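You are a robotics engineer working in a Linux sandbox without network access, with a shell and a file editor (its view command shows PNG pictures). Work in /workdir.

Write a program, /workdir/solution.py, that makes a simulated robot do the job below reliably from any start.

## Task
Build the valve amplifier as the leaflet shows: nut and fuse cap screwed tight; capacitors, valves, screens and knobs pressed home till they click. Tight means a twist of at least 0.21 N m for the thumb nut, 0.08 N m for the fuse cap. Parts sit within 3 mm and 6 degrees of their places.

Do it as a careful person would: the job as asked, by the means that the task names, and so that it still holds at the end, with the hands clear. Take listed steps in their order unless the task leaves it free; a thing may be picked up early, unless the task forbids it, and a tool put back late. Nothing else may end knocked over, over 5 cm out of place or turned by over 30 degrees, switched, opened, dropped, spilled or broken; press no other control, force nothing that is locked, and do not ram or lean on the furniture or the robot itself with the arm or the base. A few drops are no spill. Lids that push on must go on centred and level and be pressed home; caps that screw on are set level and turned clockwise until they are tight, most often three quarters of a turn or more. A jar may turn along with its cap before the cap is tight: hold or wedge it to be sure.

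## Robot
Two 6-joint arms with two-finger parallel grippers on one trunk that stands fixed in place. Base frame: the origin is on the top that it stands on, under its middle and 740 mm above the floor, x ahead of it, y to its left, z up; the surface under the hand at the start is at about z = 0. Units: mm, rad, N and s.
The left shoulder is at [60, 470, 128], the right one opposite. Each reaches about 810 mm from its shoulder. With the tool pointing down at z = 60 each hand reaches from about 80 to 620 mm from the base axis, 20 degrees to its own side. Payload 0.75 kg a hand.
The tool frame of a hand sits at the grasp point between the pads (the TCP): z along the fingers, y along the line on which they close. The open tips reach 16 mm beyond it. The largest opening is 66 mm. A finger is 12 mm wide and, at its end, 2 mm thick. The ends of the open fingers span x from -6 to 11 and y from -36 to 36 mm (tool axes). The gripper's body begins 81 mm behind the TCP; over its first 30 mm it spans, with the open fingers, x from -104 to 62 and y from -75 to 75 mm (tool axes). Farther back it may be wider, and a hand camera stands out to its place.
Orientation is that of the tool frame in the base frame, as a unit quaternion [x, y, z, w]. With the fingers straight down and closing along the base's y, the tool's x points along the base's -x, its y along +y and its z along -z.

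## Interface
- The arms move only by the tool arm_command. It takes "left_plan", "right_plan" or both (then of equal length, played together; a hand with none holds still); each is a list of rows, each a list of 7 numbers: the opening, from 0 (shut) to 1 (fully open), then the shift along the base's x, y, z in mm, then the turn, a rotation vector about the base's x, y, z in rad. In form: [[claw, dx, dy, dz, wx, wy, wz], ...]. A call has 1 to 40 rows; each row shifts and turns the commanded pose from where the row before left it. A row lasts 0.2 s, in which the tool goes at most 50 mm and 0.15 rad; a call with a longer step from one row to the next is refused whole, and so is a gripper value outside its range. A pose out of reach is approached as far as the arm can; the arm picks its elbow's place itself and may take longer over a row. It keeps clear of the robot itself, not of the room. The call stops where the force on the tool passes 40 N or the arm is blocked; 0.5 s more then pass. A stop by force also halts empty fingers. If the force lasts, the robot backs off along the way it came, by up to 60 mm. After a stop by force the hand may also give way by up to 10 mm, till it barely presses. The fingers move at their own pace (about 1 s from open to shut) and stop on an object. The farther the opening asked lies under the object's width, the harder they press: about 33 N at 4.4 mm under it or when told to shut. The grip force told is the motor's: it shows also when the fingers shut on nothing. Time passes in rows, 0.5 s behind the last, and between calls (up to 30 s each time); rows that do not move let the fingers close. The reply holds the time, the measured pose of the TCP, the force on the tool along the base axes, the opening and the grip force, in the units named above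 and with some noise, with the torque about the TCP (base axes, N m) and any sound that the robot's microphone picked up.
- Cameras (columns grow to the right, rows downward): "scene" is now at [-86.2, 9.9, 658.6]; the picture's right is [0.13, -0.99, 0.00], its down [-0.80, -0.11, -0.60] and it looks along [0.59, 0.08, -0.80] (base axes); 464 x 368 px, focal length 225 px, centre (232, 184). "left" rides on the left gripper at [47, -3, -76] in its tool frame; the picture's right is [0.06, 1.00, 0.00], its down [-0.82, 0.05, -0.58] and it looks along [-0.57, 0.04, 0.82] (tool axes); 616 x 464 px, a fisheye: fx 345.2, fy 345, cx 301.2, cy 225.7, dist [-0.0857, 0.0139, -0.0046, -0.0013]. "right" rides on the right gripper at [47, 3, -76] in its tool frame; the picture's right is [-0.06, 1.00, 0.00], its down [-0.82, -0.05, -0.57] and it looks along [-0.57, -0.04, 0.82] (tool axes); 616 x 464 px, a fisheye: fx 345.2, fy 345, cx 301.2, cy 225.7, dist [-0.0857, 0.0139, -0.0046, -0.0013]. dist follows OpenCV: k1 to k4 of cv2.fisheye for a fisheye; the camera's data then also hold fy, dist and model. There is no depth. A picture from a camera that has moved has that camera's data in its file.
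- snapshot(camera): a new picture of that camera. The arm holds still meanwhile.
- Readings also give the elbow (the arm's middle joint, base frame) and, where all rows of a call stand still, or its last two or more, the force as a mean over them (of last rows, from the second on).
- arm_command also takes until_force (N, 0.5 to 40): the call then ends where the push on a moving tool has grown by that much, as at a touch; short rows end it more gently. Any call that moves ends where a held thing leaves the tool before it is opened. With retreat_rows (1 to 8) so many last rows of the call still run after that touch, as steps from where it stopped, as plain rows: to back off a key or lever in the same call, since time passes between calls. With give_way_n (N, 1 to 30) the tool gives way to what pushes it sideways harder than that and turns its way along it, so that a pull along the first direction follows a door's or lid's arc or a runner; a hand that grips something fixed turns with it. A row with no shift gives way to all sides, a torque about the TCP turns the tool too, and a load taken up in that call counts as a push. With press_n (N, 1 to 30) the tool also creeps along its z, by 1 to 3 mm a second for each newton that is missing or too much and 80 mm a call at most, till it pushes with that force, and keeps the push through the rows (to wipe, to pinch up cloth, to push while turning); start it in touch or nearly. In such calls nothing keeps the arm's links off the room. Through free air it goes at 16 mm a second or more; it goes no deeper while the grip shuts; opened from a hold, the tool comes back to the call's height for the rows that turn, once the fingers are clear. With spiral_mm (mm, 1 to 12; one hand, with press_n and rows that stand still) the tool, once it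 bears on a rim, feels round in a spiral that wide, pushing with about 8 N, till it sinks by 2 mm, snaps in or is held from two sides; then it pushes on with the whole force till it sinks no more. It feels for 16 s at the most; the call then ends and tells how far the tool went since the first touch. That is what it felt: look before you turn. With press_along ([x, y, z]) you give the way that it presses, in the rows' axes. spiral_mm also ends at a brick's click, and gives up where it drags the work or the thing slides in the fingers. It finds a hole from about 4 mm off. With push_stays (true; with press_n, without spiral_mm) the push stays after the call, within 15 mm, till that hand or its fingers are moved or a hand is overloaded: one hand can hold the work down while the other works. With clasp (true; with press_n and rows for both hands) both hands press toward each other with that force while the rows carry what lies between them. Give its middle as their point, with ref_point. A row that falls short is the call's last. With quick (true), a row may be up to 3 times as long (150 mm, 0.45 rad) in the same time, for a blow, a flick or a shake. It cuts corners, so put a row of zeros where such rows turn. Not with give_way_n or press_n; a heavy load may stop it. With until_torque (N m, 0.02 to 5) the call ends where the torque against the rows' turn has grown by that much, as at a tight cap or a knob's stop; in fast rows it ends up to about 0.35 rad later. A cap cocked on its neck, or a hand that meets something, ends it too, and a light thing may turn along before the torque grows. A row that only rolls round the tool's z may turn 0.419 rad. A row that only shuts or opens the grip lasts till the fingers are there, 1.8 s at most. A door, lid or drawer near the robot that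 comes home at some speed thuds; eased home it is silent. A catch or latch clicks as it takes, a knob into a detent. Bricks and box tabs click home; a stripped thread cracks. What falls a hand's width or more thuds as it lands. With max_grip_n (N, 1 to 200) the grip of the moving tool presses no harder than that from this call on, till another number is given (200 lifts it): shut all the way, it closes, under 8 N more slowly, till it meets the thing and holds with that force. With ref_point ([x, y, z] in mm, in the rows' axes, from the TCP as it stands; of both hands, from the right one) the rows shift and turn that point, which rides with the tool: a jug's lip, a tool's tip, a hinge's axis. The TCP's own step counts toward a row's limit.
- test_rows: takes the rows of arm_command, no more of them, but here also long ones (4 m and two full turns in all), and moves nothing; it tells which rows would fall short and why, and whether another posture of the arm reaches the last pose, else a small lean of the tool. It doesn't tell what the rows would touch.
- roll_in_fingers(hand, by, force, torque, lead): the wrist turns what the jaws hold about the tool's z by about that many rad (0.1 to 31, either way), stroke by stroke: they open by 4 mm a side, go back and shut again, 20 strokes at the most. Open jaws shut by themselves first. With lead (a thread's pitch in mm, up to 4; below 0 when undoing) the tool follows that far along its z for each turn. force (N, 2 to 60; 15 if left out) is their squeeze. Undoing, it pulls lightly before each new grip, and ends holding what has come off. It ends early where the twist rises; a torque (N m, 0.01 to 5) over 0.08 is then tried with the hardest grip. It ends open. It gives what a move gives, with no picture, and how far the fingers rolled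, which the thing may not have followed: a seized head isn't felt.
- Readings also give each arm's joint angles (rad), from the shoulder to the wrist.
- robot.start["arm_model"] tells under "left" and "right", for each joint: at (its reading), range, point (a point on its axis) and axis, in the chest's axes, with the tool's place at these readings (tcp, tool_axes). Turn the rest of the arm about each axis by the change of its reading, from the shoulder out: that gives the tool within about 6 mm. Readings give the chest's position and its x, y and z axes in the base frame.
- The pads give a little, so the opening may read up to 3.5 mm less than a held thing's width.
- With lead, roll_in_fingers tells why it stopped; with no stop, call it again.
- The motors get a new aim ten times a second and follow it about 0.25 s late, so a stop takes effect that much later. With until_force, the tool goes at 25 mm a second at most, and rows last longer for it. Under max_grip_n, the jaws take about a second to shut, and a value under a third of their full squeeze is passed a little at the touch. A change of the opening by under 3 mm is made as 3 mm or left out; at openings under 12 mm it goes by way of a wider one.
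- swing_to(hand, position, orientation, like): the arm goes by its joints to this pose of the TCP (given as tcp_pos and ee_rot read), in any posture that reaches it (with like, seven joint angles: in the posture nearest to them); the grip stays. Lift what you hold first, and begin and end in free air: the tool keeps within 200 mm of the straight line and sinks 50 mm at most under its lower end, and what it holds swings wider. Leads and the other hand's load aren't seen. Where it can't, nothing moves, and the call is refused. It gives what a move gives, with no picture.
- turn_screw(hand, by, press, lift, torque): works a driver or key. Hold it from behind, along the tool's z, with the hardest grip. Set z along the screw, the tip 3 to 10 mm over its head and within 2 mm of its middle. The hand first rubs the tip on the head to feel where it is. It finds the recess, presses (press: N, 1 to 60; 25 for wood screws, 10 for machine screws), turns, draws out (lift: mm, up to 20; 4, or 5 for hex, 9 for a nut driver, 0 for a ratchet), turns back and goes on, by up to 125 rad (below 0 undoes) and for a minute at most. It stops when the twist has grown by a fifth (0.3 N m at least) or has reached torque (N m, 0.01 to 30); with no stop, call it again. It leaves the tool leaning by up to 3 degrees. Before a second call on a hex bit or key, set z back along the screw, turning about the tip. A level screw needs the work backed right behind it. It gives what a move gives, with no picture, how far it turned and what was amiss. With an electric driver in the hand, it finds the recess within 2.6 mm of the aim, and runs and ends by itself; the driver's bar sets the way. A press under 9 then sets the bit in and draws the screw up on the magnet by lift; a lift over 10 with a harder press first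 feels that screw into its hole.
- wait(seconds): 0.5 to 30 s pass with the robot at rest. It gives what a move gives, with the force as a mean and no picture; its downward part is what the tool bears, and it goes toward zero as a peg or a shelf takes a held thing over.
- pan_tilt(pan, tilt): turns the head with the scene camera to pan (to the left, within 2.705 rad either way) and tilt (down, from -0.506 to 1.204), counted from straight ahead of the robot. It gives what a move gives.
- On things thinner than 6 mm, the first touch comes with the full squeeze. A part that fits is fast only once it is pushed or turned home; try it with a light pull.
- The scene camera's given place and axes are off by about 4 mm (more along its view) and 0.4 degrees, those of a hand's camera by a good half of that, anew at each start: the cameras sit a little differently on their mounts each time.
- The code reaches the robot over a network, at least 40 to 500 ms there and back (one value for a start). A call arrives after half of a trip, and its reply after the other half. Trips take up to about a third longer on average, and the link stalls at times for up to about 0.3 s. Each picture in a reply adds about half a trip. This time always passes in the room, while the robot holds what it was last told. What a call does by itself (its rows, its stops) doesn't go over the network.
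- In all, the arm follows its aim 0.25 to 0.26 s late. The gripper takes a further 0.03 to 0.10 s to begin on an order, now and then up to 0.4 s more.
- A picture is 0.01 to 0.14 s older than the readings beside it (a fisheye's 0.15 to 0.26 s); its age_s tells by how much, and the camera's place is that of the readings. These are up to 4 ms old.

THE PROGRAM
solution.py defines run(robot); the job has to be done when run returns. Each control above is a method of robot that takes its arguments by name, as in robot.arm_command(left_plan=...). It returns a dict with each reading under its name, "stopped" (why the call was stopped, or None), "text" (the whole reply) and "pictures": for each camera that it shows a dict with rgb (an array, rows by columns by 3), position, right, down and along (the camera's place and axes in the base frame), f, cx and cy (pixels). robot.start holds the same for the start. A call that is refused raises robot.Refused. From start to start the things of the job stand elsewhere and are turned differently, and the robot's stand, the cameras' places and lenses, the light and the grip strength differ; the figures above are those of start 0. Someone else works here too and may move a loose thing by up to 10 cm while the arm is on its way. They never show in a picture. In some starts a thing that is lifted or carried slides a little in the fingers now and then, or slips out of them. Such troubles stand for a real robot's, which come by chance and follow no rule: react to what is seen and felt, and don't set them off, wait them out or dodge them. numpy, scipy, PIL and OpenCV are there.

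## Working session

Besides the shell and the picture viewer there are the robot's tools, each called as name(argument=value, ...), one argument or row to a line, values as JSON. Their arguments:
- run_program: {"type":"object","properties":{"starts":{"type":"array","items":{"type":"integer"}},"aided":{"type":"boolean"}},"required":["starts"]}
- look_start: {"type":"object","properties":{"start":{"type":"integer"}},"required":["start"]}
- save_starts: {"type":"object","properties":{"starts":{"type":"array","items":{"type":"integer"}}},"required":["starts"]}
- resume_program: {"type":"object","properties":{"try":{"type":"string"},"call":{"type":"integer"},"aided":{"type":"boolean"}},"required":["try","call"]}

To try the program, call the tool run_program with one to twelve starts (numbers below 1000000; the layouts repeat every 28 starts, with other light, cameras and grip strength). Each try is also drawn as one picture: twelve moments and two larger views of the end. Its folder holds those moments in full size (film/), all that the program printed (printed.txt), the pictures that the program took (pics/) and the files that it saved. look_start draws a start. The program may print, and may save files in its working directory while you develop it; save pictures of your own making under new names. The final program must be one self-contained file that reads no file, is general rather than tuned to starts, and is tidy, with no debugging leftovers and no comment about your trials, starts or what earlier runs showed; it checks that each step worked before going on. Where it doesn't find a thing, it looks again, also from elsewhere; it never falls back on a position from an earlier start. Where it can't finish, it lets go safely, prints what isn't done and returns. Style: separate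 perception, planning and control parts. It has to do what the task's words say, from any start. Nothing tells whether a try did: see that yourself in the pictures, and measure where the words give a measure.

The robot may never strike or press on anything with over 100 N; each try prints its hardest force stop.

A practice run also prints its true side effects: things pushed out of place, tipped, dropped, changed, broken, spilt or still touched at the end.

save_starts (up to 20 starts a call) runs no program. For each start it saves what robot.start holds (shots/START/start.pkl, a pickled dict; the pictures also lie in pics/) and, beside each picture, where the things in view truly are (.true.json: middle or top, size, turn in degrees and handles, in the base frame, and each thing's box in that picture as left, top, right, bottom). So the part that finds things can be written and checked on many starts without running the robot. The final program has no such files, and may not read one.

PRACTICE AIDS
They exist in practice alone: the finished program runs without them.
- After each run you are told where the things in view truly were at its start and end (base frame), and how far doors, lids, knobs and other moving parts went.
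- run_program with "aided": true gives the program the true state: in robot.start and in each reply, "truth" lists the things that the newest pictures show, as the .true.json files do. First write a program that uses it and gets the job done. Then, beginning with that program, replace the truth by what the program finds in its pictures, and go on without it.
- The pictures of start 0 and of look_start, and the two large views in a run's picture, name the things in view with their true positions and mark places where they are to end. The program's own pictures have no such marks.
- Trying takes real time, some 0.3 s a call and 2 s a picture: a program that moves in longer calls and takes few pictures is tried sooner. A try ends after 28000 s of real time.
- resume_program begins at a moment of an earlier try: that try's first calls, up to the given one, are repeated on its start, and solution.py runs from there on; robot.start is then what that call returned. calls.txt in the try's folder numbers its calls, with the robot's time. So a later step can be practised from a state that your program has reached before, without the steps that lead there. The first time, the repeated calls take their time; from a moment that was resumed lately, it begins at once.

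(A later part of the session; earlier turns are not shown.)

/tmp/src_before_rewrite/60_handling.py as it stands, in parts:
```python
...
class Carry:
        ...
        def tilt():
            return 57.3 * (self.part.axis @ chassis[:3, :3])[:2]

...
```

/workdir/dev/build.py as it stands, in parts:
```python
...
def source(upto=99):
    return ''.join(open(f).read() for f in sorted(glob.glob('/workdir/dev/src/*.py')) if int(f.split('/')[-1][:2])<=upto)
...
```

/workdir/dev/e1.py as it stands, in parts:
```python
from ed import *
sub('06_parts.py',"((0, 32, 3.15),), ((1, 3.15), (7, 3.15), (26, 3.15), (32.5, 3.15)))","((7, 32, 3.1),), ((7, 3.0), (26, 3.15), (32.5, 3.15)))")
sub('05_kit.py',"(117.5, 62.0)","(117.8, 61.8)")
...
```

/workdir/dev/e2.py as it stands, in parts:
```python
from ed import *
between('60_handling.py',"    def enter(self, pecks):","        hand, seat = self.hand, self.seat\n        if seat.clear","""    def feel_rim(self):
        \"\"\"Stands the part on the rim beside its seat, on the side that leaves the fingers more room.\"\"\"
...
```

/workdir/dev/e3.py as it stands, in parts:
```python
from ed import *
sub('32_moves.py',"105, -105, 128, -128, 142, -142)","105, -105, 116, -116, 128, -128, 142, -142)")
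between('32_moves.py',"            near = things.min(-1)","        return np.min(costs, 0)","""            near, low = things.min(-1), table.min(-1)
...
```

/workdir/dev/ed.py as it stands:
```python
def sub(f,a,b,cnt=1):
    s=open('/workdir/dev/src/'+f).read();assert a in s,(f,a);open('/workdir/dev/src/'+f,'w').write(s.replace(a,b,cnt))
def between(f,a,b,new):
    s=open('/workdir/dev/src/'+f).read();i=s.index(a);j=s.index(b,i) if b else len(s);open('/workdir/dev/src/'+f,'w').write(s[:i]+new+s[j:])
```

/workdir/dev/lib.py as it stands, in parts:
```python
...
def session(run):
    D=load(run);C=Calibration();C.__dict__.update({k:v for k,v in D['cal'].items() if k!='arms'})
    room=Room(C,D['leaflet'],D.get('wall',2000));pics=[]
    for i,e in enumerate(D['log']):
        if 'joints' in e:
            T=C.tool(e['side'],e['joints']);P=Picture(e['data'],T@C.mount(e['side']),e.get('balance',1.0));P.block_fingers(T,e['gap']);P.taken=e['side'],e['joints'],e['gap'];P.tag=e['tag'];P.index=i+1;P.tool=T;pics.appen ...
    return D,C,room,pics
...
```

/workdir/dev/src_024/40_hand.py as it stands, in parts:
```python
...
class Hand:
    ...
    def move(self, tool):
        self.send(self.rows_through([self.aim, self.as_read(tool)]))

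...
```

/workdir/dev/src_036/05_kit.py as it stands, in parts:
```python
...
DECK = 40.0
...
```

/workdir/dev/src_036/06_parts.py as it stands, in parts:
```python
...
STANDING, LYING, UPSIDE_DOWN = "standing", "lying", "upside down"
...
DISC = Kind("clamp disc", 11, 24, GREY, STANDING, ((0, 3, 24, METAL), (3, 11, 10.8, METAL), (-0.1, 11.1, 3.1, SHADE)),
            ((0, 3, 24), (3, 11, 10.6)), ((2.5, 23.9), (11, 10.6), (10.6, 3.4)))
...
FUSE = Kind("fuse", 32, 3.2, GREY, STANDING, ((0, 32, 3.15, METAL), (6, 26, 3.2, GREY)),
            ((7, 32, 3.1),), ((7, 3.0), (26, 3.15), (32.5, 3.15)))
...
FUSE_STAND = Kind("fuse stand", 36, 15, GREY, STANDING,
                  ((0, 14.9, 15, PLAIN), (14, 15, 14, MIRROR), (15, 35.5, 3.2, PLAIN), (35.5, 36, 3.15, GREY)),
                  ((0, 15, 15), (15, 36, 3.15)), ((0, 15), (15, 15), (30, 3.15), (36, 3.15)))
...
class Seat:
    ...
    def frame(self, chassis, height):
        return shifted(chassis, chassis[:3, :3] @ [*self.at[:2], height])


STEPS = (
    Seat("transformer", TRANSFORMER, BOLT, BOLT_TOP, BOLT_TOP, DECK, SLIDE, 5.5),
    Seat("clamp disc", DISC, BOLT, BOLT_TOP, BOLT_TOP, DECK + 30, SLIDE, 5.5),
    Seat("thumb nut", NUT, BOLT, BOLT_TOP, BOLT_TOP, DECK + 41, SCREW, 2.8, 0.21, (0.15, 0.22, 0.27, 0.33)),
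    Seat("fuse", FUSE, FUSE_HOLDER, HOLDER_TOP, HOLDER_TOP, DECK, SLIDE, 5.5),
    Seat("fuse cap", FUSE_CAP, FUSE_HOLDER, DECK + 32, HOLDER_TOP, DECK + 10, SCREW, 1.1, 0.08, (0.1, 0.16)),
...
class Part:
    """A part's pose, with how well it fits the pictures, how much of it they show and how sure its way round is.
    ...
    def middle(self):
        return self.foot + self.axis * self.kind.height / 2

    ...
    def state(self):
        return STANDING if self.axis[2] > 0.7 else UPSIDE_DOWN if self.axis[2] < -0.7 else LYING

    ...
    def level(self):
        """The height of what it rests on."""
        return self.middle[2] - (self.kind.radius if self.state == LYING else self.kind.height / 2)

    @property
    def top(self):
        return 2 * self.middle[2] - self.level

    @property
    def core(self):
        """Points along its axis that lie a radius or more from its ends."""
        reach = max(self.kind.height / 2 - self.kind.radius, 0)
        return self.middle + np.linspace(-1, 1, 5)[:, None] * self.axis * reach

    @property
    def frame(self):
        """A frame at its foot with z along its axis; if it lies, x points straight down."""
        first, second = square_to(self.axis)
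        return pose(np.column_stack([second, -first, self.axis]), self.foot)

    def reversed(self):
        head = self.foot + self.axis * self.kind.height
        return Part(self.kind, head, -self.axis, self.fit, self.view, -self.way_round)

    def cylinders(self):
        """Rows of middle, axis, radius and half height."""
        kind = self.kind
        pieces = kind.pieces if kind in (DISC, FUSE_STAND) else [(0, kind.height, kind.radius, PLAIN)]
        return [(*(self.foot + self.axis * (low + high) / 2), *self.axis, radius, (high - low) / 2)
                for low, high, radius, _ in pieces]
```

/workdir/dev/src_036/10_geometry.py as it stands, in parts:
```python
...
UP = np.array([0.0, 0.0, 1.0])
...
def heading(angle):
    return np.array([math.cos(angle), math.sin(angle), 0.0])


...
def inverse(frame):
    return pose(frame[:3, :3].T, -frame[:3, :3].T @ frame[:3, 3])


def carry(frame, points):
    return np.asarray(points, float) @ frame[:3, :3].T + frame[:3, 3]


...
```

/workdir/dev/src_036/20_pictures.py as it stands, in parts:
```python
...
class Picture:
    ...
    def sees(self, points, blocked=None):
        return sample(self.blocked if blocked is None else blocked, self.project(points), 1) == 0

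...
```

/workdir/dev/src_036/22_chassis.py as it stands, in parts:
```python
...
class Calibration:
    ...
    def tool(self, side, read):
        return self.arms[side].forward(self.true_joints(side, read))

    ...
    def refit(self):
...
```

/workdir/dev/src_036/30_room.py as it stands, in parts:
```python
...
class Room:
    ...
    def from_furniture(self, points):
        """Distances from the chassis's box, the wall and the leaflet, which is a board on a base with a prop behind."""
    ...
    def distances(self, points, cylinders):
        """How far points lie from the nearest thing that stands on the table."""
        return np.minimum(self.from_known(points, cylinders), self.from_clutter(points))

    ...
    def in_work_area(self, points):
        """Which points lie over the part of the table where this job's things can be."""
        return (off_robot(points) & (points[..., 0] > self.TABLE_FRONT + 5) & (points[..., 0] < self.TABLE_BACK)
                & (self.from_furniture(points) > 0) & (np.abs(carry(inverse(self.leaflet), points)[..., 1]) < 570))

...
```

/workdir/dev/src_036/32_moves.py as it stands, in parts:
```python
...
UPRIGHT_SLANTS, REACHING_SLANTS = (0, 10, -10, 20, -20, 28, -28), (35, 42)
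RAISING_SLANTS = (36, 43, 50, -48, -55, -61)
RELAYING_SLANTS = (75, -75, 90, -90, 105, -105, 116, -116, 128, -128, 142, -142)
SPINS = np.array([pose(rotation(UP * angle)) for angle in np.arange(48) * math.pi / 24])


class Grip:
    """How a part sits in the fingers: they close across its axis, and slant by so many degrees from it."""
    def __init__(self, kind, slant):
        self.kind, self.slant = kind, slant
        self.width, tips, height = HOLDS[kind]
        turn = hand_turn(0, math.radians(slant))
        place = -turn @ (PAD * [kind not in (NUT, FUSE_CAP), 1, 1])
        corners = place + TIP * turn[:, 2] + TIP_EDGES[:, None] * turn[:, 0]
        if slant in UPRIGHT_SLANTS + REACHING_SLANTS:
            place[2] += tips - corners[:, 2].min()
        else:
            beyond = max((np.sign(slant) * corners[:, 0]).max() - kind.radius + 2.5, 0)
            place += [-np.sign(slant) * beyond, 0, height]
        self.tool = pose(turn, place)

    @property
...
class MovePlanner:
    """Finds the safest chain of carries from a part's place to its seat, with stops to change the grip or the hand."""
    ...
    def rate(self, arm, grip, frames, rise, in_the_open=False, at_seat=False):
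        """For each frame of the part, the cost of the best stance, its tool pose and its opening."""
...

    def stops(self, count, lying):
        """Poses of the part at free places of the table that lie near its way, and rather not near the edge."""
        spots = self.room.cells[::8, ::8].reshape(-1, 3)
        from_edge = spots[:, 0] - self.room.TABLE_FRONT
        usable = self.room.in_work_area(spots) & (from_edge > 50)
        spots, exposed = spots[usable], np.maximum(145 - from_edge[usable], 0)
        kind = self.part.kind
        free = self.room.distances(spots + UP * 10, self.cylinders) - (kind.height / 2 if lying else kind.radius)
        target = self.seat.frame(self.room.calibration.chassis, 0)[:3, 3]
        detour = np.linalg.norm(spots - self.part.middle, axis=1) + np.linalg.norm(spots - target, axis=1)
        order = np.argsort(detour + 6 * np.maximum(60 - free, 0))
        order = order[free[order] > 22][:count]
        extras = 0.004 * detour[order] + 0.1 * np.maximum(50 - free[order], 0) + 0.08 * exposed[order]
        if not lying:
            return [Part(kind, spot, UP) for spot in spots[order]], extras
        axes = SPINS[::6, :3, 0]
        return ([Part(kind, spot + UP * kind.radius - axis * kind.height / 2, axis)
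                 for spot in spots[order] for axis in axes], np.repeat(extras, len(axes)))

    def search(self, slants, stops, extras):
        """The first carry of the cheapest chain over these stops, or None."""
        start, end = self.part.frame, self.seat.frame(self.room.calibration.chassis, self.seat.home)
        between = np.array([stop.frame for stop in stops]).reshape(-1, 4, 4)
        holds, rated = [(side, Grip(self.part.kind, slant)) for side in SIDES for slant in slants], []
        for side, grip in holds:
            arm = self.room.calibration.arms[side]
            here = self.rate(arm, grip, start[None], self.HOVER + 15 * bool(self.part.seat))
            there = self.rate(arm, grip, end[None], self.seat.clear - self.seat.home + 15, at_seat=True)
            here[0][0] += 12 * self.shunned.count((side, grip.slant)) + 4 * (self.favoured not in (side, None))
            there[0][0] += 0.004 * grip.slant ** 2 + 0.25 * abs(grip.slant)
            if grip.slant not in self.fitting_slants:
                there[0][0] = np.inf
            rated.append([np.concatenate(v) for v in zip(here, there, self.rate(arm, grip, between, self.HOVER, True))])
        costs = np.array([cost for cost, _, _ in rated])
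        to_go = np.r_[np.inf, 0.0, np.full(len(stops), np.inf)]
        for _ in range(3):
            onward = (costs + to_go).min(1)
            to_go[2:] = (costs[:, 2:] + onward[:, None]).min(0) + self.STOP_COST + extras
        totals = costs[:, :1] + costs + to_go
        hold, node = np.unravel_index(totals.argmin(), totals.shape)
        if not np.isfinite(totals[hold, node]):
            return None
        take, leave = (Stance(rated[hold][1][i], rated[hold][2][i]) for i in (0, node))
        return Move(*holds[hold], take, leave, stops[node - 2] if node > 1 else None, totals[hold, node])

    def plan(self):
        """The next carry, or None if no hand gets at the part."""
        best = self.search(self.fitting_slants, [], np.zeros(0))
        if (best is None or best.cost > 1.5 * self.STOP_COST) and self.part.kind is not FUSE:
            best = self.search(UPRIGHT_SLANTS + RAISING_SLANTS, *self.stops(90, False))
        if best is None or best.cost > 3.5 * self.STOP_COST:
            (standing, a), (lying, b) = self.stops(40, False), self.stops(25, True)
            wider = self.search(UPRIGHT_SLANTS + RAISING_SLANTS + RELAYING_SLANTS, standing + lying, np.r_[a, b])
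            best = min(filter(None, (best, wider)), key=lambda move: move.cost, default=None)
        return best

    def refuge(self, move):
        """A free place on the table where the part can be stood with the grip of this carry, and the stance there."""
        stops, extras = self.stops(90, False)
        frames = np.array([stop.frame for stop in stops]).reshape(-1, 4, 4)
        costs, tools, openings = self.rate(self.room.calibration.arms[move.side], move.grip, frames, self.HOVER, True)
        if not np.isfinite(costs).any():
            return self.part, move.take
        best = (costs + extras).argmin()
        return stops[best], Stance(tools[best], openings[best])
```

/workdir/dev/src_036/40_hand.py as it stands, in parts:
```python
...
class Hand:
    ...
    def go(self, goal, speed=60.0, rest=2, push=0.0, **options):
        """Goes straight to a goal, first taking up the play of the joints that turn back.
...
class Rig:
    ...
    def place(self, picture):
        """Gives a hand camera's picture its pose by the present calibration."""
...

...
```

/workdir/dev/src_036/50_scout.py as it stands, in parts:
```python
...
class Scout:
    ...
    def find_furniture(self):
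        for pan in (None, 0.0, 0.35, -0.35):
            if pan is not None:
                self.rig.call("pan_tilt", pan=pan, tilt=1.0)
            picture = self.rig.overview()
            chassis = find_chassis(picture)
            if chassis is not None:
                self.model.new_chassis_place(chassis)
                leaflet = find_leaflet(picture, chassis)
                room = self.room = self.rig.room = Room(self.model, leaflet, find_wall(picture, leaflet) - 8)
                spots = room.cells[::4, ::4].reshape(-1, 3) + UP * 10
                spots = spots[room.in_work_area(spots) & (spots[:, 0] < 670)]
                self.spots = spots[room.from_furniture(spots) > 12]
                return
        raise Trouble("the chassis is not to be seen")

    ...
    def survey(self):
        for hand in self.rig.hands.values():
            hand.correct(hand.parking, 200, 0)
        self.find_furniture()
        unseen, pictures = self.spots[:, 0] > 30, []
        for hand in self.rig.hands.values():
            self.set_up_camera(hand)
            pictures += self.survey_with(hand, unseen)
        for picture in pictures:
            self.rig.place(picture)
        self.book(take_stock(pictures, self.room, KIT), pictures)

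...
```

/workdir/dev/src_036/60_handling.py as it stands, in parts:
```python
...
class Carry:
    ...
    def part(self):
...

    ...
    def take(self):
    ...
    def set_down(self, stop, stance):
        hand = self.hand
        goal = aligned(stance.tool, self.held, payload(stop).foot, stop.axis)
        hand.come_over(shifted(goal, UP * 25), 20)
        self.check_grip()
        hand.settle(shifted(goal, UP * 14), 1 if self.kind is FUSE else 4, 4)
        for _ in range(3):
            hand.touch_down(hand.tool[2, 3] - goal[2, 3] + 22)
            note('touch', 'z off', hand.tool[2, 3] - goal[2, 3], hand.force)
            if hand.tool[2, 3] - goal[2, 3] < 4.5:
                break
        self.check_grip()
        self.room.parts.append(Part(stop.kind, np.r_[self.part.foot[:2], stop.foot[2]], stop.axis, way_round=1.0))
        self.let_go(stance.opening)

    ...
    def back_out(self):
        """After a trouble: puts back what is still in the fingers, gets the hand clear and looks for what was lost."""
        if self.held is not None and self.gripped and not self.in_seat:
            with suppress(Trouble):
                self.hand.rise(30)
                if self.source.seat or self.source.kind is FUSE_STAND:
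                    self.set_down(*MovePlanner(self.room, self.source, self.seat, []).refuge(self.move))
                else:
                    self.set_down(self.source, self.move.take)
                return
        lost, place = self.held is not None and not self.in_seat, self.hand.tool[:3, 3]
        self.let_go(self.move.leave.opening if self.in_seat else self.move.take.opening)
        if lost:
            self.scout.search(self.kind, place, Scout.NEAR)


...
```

View /workdir/v/deck.png

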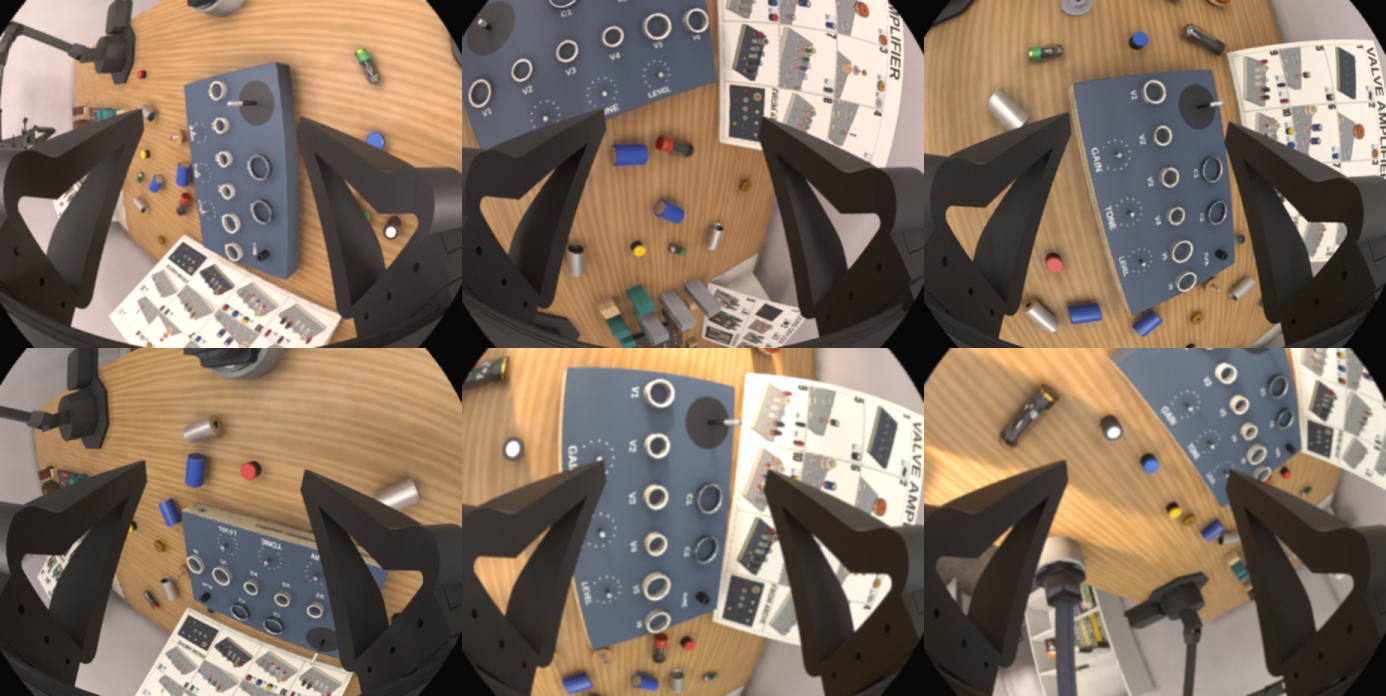

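```bash
cd /workdir/dev; grep -n "def square_to" -A8 src/10_geometry.py; cat > e_tmp.py <<'EOF'
from ed import *
sub('06_parts.py','''        """The height of what it rests on."""
        return self.middle[2] - (self.kind.radius if self.state == LYING else self.kind.height / 2)
''','''        """The height of what it rests on."""
        return self.middle[2] - self.kind.radius * np.hypot(*self.axis[:2]) - self.kind.height / 2 * abs(self.axis[2])

    @property
    def astray(self):
        """Whether it has fallen onto the chassis, where it may rest at any tilt."""
        return self.level > DECK / 2 and not self.seat

    @property
    def topples(self):
        """Whether it is the disc on its edge."""
        return self.kind is DISC and self.state == LYING and not self.astray
''')
sub('06_parts.py','''    def cylinders(self):
''','''    def at_rest(self):
        """How it ends up on the table once it is let go."""
        if not self.topples:
            return self
        fall = self.kind.radius * (1 - self.axis[2]) * heading(self.heading)
        return Part(self.kind, self.foot * [1, 1, 0] - fall, UP)

    def cylinders(self):
''')
sub('32_moves.py','''RELAYING_SLANTS = (75, -75, 90, -90, 105, -105, 116, -116, 128, -128, 142, -142)
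''','''RELAYING_SLANTS = (75, -75, 90, -90, 105, -105, 116, -116, 128, -128, 142, -142)
FLANGE_SLANTS, TOPPLING_TILT = (125, -120, -125, 150, -150, 180), math.radians(70)
''')
sub('32_moves.py','''            place[2] += tips - corners[:, 2].min()
        else:
''','''            place[2] += tips - corners[:, 2].min()
        elif kind is DISC and abs(slant) > 90:
            self.width = 2 * kind.radius
            place[2] += kind.height - 2 - corners[:, 2].max()
        else:
''')
between('32_moves.py','''    def stops(self, count, lying):''','''    def search(self''','''    def stops(self, count, tilt=0.0):
        """Poses of the part, with its axis so far from upright, at free places of the table, and a cost for each.

        The best lie near its way, with room around them, and not near the table's edge.
        """
        spots = self.room.cells[::8, ::8].reshape(-1, 3)
        from_edge = spots[:, 0] - self.room.TABLE_FRONT
        usable = self.room.in_work_area(spots) & (from_edge > 50)
        spots, exposed = spots[usable], np.maximum(145 - from_edge[usable], 0)
        kind, sine, cosine = self.part.kind, math.sin(tilt), math.cos(tilt)
        free = self.room.distances(spots + UP * 10, self.cylinders) - max(kind.radius, sine * kind.height / 2)
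        target = self.seat.frame(self.room.calibration.chassis, 0)[:3, 3]
        detour = np.linalg.norm(spots - self.part.middle, axis=1) + np.linalg.norm(spots - target, axis=1)
        order = np.argsort(detour + 6 * np.maximum(60 - free, 0))
        order = order[free[order] > 22][:count]
        extras = 0.004 * detour[order] + 0.1 * np.maximum(50 - free[order], 0) + 0.08 * exposed[order]
        axes = sine * SPINS[::6 if sine > 0.1 else len(SPINS), :3, 0] + cosine * UP
        middles = spots[order] + UP * (sine * kind.radius + abs(cosine) * kind.height / 2)
        return ([Part(kind, middle - axis * kind.height / 2, axis) for middle in middles for axis in axes],
                np.repeat(extras, len(axes)))

''')
sub('32_moves.py','''        for _ in range(3):
            onward = (costs + to_go).min(1)
            to_go[2:] = (costs[:, 2:] + onward[:, None]).min(0) + self.STOP_COST + extras
        totals = costs[:, :1] + costs + to_go
''','''        topples = [stop.topples for stop in stops]
        for _ in range(3):
            onward = (costs + to_go).min(1)
            to_go[2:] = np.where(topples, 0, (costs[:, 2:] + onward[:, None]).min(0)) + self.STOP_COST + extras
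        if self.part.astray:
            to_go[1] = np.inf
        totals = costs[:, :1] + costs + to_go
''')
between('32_moves.py','''    def plan(self):''','''    def refuge(self''','''    def plan(self):
        """The next carry, or None if no hand gets at the part.

        A disc that lies on its back is taken by its flange, tipped past its edge and left to fall on its face.
        """
        if self.part.kind is DISC and self.part.axis[2] < 0:
            (tipped, a), (flat, b) = self.stops(30, TOPPLING_TILT), self.stops(40, math.pi)
            return self.search(FLANGE_SLANTS, tipped + flat, np.r_[a, b])
        best = self.search(self.fitting_slants, [], np.zeros(0))
        if (best is None or best.cost > 1.5 * self.STOP_COST) and self.part.kind is not FUSE:
            best = self.search(UPRIGHT_SLANTS + RAISING_SLANTS, *self.stops(90))
        if best is None or best.cost > 3.5 * self.STOP_COST:
            (standing, a), (lying, b) = self.stops(40), self.stops(25, math.pi / 2)
            wider = self.search(UPRIGHT_SLANTS + RAISING_SLANTS + RELAYING_SLANTS, standing + lying, np.r_[a, b])
            best = min(filter(None, (best, wider)), key=lambda move: move.cost, default=None)
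        return best

''')
sub('32_moves.py','''        """A free place on the table where the part can be stood with the grip of this carry, and the stance there."""
        stops, extras = self.stops(90, False)
''','''        """A free place on the table where the part can be left with the grip of this carry, and the stance there."""
        if move.stop and self.part.astray:
            return move.stop, move.leave
        stops, extras = self.stops(90)
''')
sub('60_handling.py','''        self.room.parts.append(Part(stop.kind, np.r_[self.part.foot[:2], stop.foot[2]], stop.axis, way_round=1.0))
''','''        left = Part(stop.kind, np.r_[self.part.foot[:2], stop.foot[2]], stop.axis, way_round=1.0)
        self.room.parts.append(left.at_rest())
''')
sub('60_handling.py','''                if self.source.seat or self.source.kind is FUSE_STAND:
''','''                if self.source.seat or self.source.astray or self.source.kind is FUSE_STAND:
''')
sub('50_scout.py','''                spots = spots[room.in_work_area(spots) & (spots[:, 0] < 670)]
                self.spots = spots[room.from_furniture(spots) > 12]
''','''                spots = spots[room.in_work_area(spots) & (spots[:, 0] < 670) & (room.from_furniture(spots) > 12)]
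                deck = np.stack(np.meshgrid(np.arange(-150, 151, 20), np.arange(-90, 91, 20), [DECK + 10]), -1)
                self.spots = np.r_[spots, carry(chassis, deck.reshape(-1, 3))]
''')
sub('50_scout.py','''        unseen, pictures = self.spots[:, 0] > 30, []
''','''        unseen, pictures = (self.spots[:, 0] > 30) & (self.spots[:, 2] < DECK), []
''')
EOF
python3 e_tmp.py; rm e_tmp.py; cat > t129.py <<'EOF'
from t68 import *
for run,call,xy in (('036_start421',107,(330,222)),('036_start396',106,(368,232))):
    D,C,room,pics=state(run,call);part=Part(DISC,np.array([*xy,11.]),-UP);room.parts=[p for p in room.parts if p.kind is not DISC]+[part]
    for k in range(3):
        t=time.time();m=MovePlanner(room,part,STEPS[1],[]).plan()
        print(run,m and (m.side,m.grip.slant,round(m.cost,1),m.take.opening,m.take.tool[:3,2:].T,m.stop and (m.stop.foot,m.stop.axis),m.leave.tool[:3,2:].T),'%.1fs'%(time.time()-t))
        if not m or not m.stop: break
        room.parts.remove(part);part=m.stop.at_rest();room.parts.append(part);print('  ->',part.foot,part.axis)
for s in FLANGE_SLANTS: print(s,carry(inverse(Grip(DISC,s).tool),UP*1.5))
EOF
OMP_NUM_THREADS=1 python3 t129.py
```

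```text
63:def square_to(axis):
64-    """Two unit vectors at right angles to the axis and to each other."""
65-    first = unit(np.cross(axis, [1.0, 0, 0] if abs(axis[2]) > 0.7 else UP))
66-    return first, np.cross(axis, first)
67-
68-
69-def hand_turn(azimuth, lean=0.0):
70-    """Tool axes with the fingers down, the camera's side towards the azimuth, the tips leant that way."""
71-    side = heading(azimuth)
036_start421 None 0.4s
036_start396 None 0.4s
125 [ 5.28  0.   11.1 ]
-120 [-0.07  0.   11.27]
-125 [ 0.05  0.   11.57]
150 [ 4.06  0.   11.34]
-150 [ 1.69  0.   11.78]
180 [3.  0.  8.5]
```

```bash
cd /workdir/dev; cat > t130.py <<'EOF'
from t68 import *
D,C,room,pics=state('036_start421',107);part=Part(DISC,np.array([330,222,11.]),-UP);room.parts=[p for p in room.parts if p.kind is not DISC]+[part]
P=MovePlanner(room,part,STEPS[1],[]);tipped,a=P.stops(30,TOPPLING_TILT);print(len(tipped),tipped[0].foot,tipped[0].axis,tipped[0].level,tipped[0].topples,tipped[0].state)
F=np.array([s.frame for s in tipped])
for s in FLANGE_SLANTS:
    g=Grip(DISC,s);arm=C.arms['left'];print(s,P.rate(arm,g,part.frame[None],50)[0],np.sort(P.rate(arm,g,F,50,True)[0])[:3],(F[0]@SPINS[::4]@g.tool)[:,2,1:3].T)
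EOF
OMP_NUM_THREADS=1 python3 t130.py; sed -n 69,76p src/10_geometry.py
```

```text
240 [414.83 260.    22.55] [0.94 0.   0.34] -8.881784197001252e-16 True lying
125 [9.36] [inf inf inf] [[ 0.   -0.47 -0.81 -0.94 -0.81 -0.47 -0.    0.47  0.81  0.94  0.81  0.47]
 [-0.57 -0.47 -0.19  0.2   0.58  0.86  0.97  0.86  0.58  0.2  -0.19 -0.47]]
-120 [inf] [1.27 1.29 1.29] [[ 0.   -0.47 -0.81 -0.94 -0.81 -0.47 -0.    0.47  0.81  0.94  0.81  0.47]
 [ 0.98  0.88  0.58  0.17 -0.24 -0.53 -0.64 -0.53 -0.24  0.17  0.58  0.88]]
-125 [inf] [1.32 1.36 1.48] [[ 0.   -0.47 -0.81 -0.94 -0.81 -0.47 -0.    0.47  0.81  0.94  0.81  0.47]
 [ 0.97  0.86  0.58  0.2  -0.19 -0.47 -0.57 -0.47 -0.19  0.2   0.58  0.86]]
150 [1.4] [inf inf inf] [[ 0.   -0.47 -0.81 -0.94 -0.81 -0.47 -0.    0.47  0.81  0.94  0.81  0.47]
 [-0.17 -0.11  0.06  0.3   0.53  0.7   0.77  0.7   0.53  0.3   0.06 -0.11]]
-150 [1.2] [inf inf inf] [[ 0.   -0.47 -0.81 -0.94 -0.81 -0.47 -0.    0.47  0.81  0.94  0.81  0.47]
 [ 0.77  0.7   0.53  0.3   0.06 -0.11 -0.17 -0.11  0.06  0.3   0.53  0.7 ]]
180 [0.02] [inf inf inf] [[ 0.   -0.47 -0.81 -0.94 -0.81 -0.47 -0.    0.47  0.81  0.94  0.81  0.47]
 [ 0.34  0.34  0.34  0.34  0.34  0.34  0.34  0.34  0.34  0.34  0.34  0.34]]
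def hand_turn(azimuth, lean=0.0):
    """Tool axes with the fingers down, the camera's side towards the azimuth, the tips leant that way."""
    side = heading(azimuth)
    x = side * math.cos(lean) + UP * math.sin(lean)
    z = side * math.sin(lean) - UP * math.cos(lean)
    return np.column_stack([x, np.cross(z, x), z])
```

```bash
cd /workdir/dev; python3 - <<'EOF'
from ed import *
sub('32_moves.py','(125, -120, -125, 150, -150, 180), math.radians(70)','(124, -135, 150, -150, 180), math.radians(73)')
EOF
export OMP_NUM_THREADS=1; python3 t129.py; cat > t131.py <<'EOF'
from lib import *
import glob,re
def both(P,part):
    a=refit(P,part,8,2000);b=refit(P,part.reversed(),8,2000);return a,b
for run in [d.split('/')[-1] for d in sorted(glob.glob('/workdir/runs/0[23][56]_start*'))]:
    D,C,room,pics=session(run);out=[]
    for P in pics:
        e=D['log'][P.index-1];t=[t for t in e.get('truth',[]) if t[0]=='clamp disc']
        if not t or t[0][1][2]>10: continue
        c=np.array(t[0][1],float);d=np.linalg.norm(c-P.eye)
        if (P.tag=='look clamp disc' or (t[0][2]==180 and d<330)) and P.sees(c[None])[0]:
            up=-1 if t[0][2]==180 else 1;a,b=both(P,Part(DISC,c*[1,1,0]+UP*5.5*(1-up),UP*up));out.append('%s%.0f: %.2f/%.2f'%('U' if up<0 else '',d,a.fit,b.fit))
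    print(run[:3],run[-3:],*out,end=' | ')
EOF
python3 t131.py
```

```text
036_start421 ('left', -135, np.float64(26.5), np.float64(64.0), array([[  0.  ,  -0.71,  -0.71],
       [330.  , 230.84,  17.56]]), (array([423.72, 263.72,  22.95]), array([-0.68, -0.68,  0.29])), array([[ -0.62,  -0.62,  -0.47],
       [429.98, 269.98,  29.49]])) 0.3s
  -> [435.73 275.73   0.  ] [0. 0. 1.]
036_start421 ('left', 0, np.float64(0.0), np.float64(37.6), array([[  0.  ,   0.  ,  -1.  ],
       [438.33, 274.23,  20.8 ]]), None, array([[  0.  ,   0.  ,  -1.  ],
       [203.47,  99.33,  90.8 ]])) 0.2s
036_start396 ('left', -135, np.float64(28.5), np.float64(64.0), array([[  0.27,  -0.65,  -0.71],
       [364.62, 240.17,  17.56]]), (array([540.  , 345.26,  22.95]), array([-0.  , -0.96,  0.29])), array([[ -0.  ,  -0.88,  -0.47],
       [540.  , 354.11,  29.49]])) 0.2s
  -> [540.   362.24   0.  ] [0. 0. 1.]
036_start396 ('left', 0, np.float64(0.2), np.float64(37.6), array([[  0.  ,   0.  ,  -1.  ],
       [542.9 , 361.47,  20.8 ]]), None, array([[  0.  ,   0.  ,  -1.  ],
       [411.19, 150.4 ,  90.8 ]])) 0.2s
124 [ 5.29  0.   11.05]
-135 [ 0.55  0.   11.95]
150 [ 4.06  0.   11.34]
-150 [ 1.69  0.   11.78]
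180 [3.  0.  8.5]
025 364 183: 0.88/0.75 | 025 367 181: 0.97/0.87 | 025 369 175: 0.96/0.82 | 025 373 182: 0.55/0.44 | 025 374 180: 0.97/0.80 | 025 376 190: 0.96/0.78 | 025 379 173: 0.96/0.79 | 025 380 177: 0.92/0.76 | 025 384 176: 0.96/0.82 | 025 386 182: 0.95/0.79 | 025 389 183: 0.95/0.78 | 025 391 173: 0.93/0.81 | 026 392 184: 0.97/0.84 | 026 396 182: 0.96/0.80 | 026 397 177: 0.10/0.01 184: 0.60/0.42 | 026 398 181: 0.98/0.81 | 026 401 185: 0.97/0.79 | 026 402 184: 0.94/0.78 | 026 403 180: 0.98/0.82 | 026 404 183: 0.96/0.79 | 026 407 176: 0.96/0.80 | 026 414 173: 0.95/0.81 | 026 418 183: 0.94/0.79 | 026 419 186: 0.95/0.80 | Traceback (most recent call last):
  File "/workdir/dev/t131.py", line 6, in <module>
    D,C,room,pics=session(run);out=[]
                  ~~~~~~~^^^^^
  File "/workdir/dev/lib.py", line 19, in session
    D=load(run);C=Calibration();C.__dict__.update({k:v for k,v in D['cal'].items() if k!='arms'})
  File "/workdir/dev/tools.py", line 9, in load
    D=pickle.load(open(f'/workdir/runs/{run}/log.pkl','rb'))
                  ~~~~^^^^^^^^^^^^^^^^^^^^^^^^^^^^^^^^^^^^^
FileNotFoundError: [Errno 2] No such file or directory: '/workdir/runs/035_start392/log.pkl'
```

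```bash
cd /workdir/dev; ls; wc -l src/*; diff -r src src_036 | head -300
```

```text
L7.pkl
P2.pkl
P3a.pkl
P3b.pkl
V0.pkl
V1.pkl
V2.pkl
an1.py
an2.py
an3.py
an4.py
an5.py
an6.py
an7.py
build.py
dbg.py
dbg_plain.py
dbg_screw.py
e1.py
e2.py
e3.py
e4.py
e5.py
e6.py
e_cal.py
ed.py
exp1.py
exp2.py
exp_base.py
final_027.py
fing.pkl
fing.py
fit2.py
fitmodel.py
fuse_after.pkl
fuse_looks.pkl
kin0.py
lib.py
lint.py
mc0.txt
mc1.txt
mkres.py
mock.py
nv.sh
o0.txt
o1.txt
ov.py
postures.pkl
replay.pkl
room_0.pkl
room_1.pkl
room_10.pkl
room_11.pkl
room_12.pkl
room_13.pkl
room_14.pkl
room_15.pkl
room_16.pkl
room_17.pkl
room_18.pkl
room_19.pkl
room_2.pkl
room_20.pkl
room_21.pkl
room_22.pkl
room_23.pkl
room_24.pkl
room_25.pkl
room_26.pkl
room_27.pkl
room_3.pkl
room_4.pkl
room_5.pkl
room_7.pkl
room_8.pkl
room_9.pkl
scene7.pkl
settles.pkl
sfm.py
shots.py
show.sh
src
src_019
src_024
src_025
src_026
src_027
src_027pre
src_036
stock_008_start0.pkl
stock_008_start12.pkl
stock_008_start25.pkl
stock_009_start1.pkl
stock_009_start15.pkl
stock_009_start18.pkl
stock_009_start19.pkl
stock_009_start2.pkl
stock_009_start22.pkl
stock_009_start23.pkl
stock_009_start27.pkl
stock_009_start7.pkl
stock_009_start9.pkl
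t1.py
t10.py
t100.py
t101.py
t102.py
t103.py
t104.py
t105.py
t106.py
t107.py
t108.py
t109.py
t11.py
t110.py
t111.py
t112.py
t113.py
t114.py
t115.py
t116.py
t117.py
t118.py
t119.py
t12.py
t120.py
t121.py
t122.py
t123.py
t124.py
t125.py
t126.py
t127.py
t128.py
t129.py
t13.py
t130.py
t131.py
t14.py
t15.py
t16.py
t17.py
t18.py
t19.py
t2.py
t20.py
t21.py
t22.py
t23.py
t24.py
t24_0.txt
t24_0n.txt
t24_1.txt
t24_1n.txt
t25.py
t26.py
t27.py
t28.py
t29.py
t3.py
t30.py
t31.py
t32.py
t33.py
t34.py
t35.py
t36.py
t37.py
t4.py
t40.py
t41.py
t42.py
t43.py
t44.py
t45.py
t46.py
t47.py
t48.py
t49.py
t5.py
t50.py
t51.py
t52.py
t53.py
t54.py
t55.py
t56.py
t57.py
t58.py
t59.py
t6.py
t60.py
t61.py
t62.py
t63.py
t64.py
t65.py
t66.py
t67.py
t68.py
t69.py
t7.py
t70.py
t71.py
t72.py
t73.py
t74.py
t75.py
t76.py
t77.py
t78.py
t79.py
t8.py
t80.py
t81.py
t82.py
t83.py
t84.py
t85.py
t86.py
t87.py
t88.py
t89.py
t9.py
t90.py
t91.py
t92.py
t93.py
t94.py
t95.py
t96.py
t97.py
t98.py
t99.py
tones.pkl
tools.py
v1.py
    10 src/00_head.py
    24 src/05_kit.py
   200 src/06_parts.py
   149 src/10_geometry.py
   198 src/20_pictures.py
   230 src/22_chassis.py
    34 src/24_table.py
   292 src/26_parts.py
    99 src/27_edges.py
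   246 src/30_room.py
   225 src/32_moves.py
   268 src/40_hand.py
   178 src/50_scout.py
   388 src/60_handling.py
    95 src/70_build.py
  2636 total
diff -r src/06_parts.py src_036/06_parts.py
156,166c156
<         return self.middle[2] - self.kind.radius * np.hypot(*self.axis[:2]) - self.kind.height / 2 * abs(self.axis[2])
< 
<     @property
<     def astray(self):
<         """Whether it has fallen onto the chassis, where it may rest at any tilt."""
<         return self.level > DECK / 2 and not self.seat
< 
<     @property
<     def topples(self):
<         """Whether it is the disc on its edge."""
<         return self.kind is DISC and self.state == LYING and not self.astray
---
>         return self.middle[2] - (self.kind.radius if self.state == LYING else self.kind.height / 2)
187,193d176
< 
<     def at_rest(self):
<         """How it ends up on the table once it is let go."""
<         if not self.topples:
<             return self
<         fall = self.kind.radius * (1 - self.axis[2]) * heading(self.heading)
<         return Part(self.kind, self.foot * [1, 1, 0] - fall, UP)
diff -r src/32_moves.py src_036/32_moves.py
14d13
< FLANGE_SLANTS, TOPPLING_TILT = (124, -135, 150, -150, 180), math.radians(73)
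29,31d27
<         elif kind is DISC and abs(slant) > 90:
<             self.width = 2 * kind.radius
<             place[2] += kind.height - 2 - corners[:, 2].max()
148,152c144,145
<     def stops(self, count, tilt=0.0):
<         """Poses of the part, with its axis so far from upright, at free places of the table, and a cost for each.
< 
<         The best lie near its way, with room around them, and not near the table's edge.
<         """
---
>     def stops(self, count, lying):
>         """Poses of the part at free places of the table that lie near its way, and rather not near the edge."""
157,158c150,151
<         kind, sine, cosine = self.part.kind, math.sin(tilt), math.cos(tilt)
<         free = self.room.distances(spots + UP * 10, self.cylinders) - max(kind.radius, sine * kind.height / 2)
---
>         kind = self.part.kind
>         free = self.room.distances(spots + UP * 10, self.cylinders) - (kind.height / 2 if lying else kind.radius)
164,167c157,161
<         axes = sine * SPINS[::6 if sine > 0.1 else len(SPINS), :3, 0] + cosine * UP
<         middles = spots[order] + UP * (sine * kind.radius + abs(cosine) * kind.height / 2)
<         return ([Part(kind, middle - axis * kind.height / 2, axis) for middle in middles for axis in axes],
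<                 np.repeat(extras, len(axes)))
---
>         if not lying:
>             return [Part(kind, spot, UP) for spot in spots[order]], extras
>         axes = SPINS[::6, :3, 0]
>         return ([Part(kind, spot + UP * kind.radius - axis * kind.height / 2, axis)
>                  for spot in spots[order] for axis in axes], np.repeat(extras, len(axes)))
185d178
<         topples = [stop.topples for stop in stops]
188,190c181
<             to_go[2:] = np.where(topples, 0, (costs[:, 2:] + onward[:, None]).min(0)) + self.STOP_COST + extras
<         if self.part.astray:
<             to_go[1] = np.inf
---
>             to_go[2:] = (costs[:, 2:] + onward[:, None]).min(0) + self.STOP_COST + extras
199,205c190
<         """The next carry, or None if no hand gets at the part.
< 
<         A disc that lies on its back is taken by its flange, tipped past its edge and left to fall on its face.
<         """
<         if self.part.kind is DISC and self.part.axis[2] < 0:
<             (tipped, a), (flat, b) = self.stops(30, TOPPLING_TILT), self.stops(40, math.pi)
<             return self.search(FLANGE_SLANTS, tipped + flat, np.r_[a, b])
---
>         """The next carry, or None if no hand gets at the part."""
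208c193
<             best = self.search(UPRIGHT_SLANTS + RAISING_SLANTS, *self.stops(90))
---
>             best = self.search(UPRIGHT_SLANTS + RAISING_SLANTS, *self.stops(90, False))
210c195
<             (standing, a), (lying, b) = self.stops(40), self.stops(25, math.pi / 2)
---
>             (standing, a), (lying, b) = self.stops(40, False), self.stops(25, True)
216,219c201,202
<         """A free place on the table where the part can be left with the grip of this carry, and the stance there."""
<         if move.stop and self.part.astray:
<             return move.stop, move.leave
<         stops, extras = self.stops(90)
---
>         """A free place on the table where the part can be stood with the grip of this carry, and the stance there."""
>         stops, extras = self.stops(90, False)
diff -r src/50_scout.py src_036/50_scout.py
27,29c27,28
<                 spots = spots[room.in_work_area(spots) & (spots[:, 0] < 670) & (room.from_furniture(spots) > 12)]
<                 deck = np.stack(np.meshgrid(np.arange(-150, 151, 20), np.arange(-90, 91, 20), [DECK + 10]), -1)
<                 self.spots = np.r_[spots, carry(chassis, deck.reshape(-1, 3))]
---
>                 spots = spots[room.in_work_area(spots) & (spots[:, 0] < 670)]
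>                 self.spots = spots[room.from_furniture(spots) > 12]
88c87
<         unseen, pictures = (self.spots[:, 0] > 30) & (self.spots[:, 2] < DECK), []
---
>         unseen, pictures = self.spots[:, 0] > 30, []
diff -r src/60_handling.py src_036/60_handling.py
87,88c87
<         left = Part(stop.kind, np.r_[self.part.foot[:2], stop.foot[2]], stop.axis, way_round=1.0)
<         self.room.parts.append(left.at_rest())
---
>         self.room.parts.append(Part(stop.kind, np.r_[self.part.foot[:2], stop.foot[2]], stop.axis, way_round=1.0))
99c98
<                 if self.source.seat or self.source.astray or self.source.kind is FUSE_STAND:
---
>                 if self.source.seat or self.source.kind is FUSE_STAND:
```

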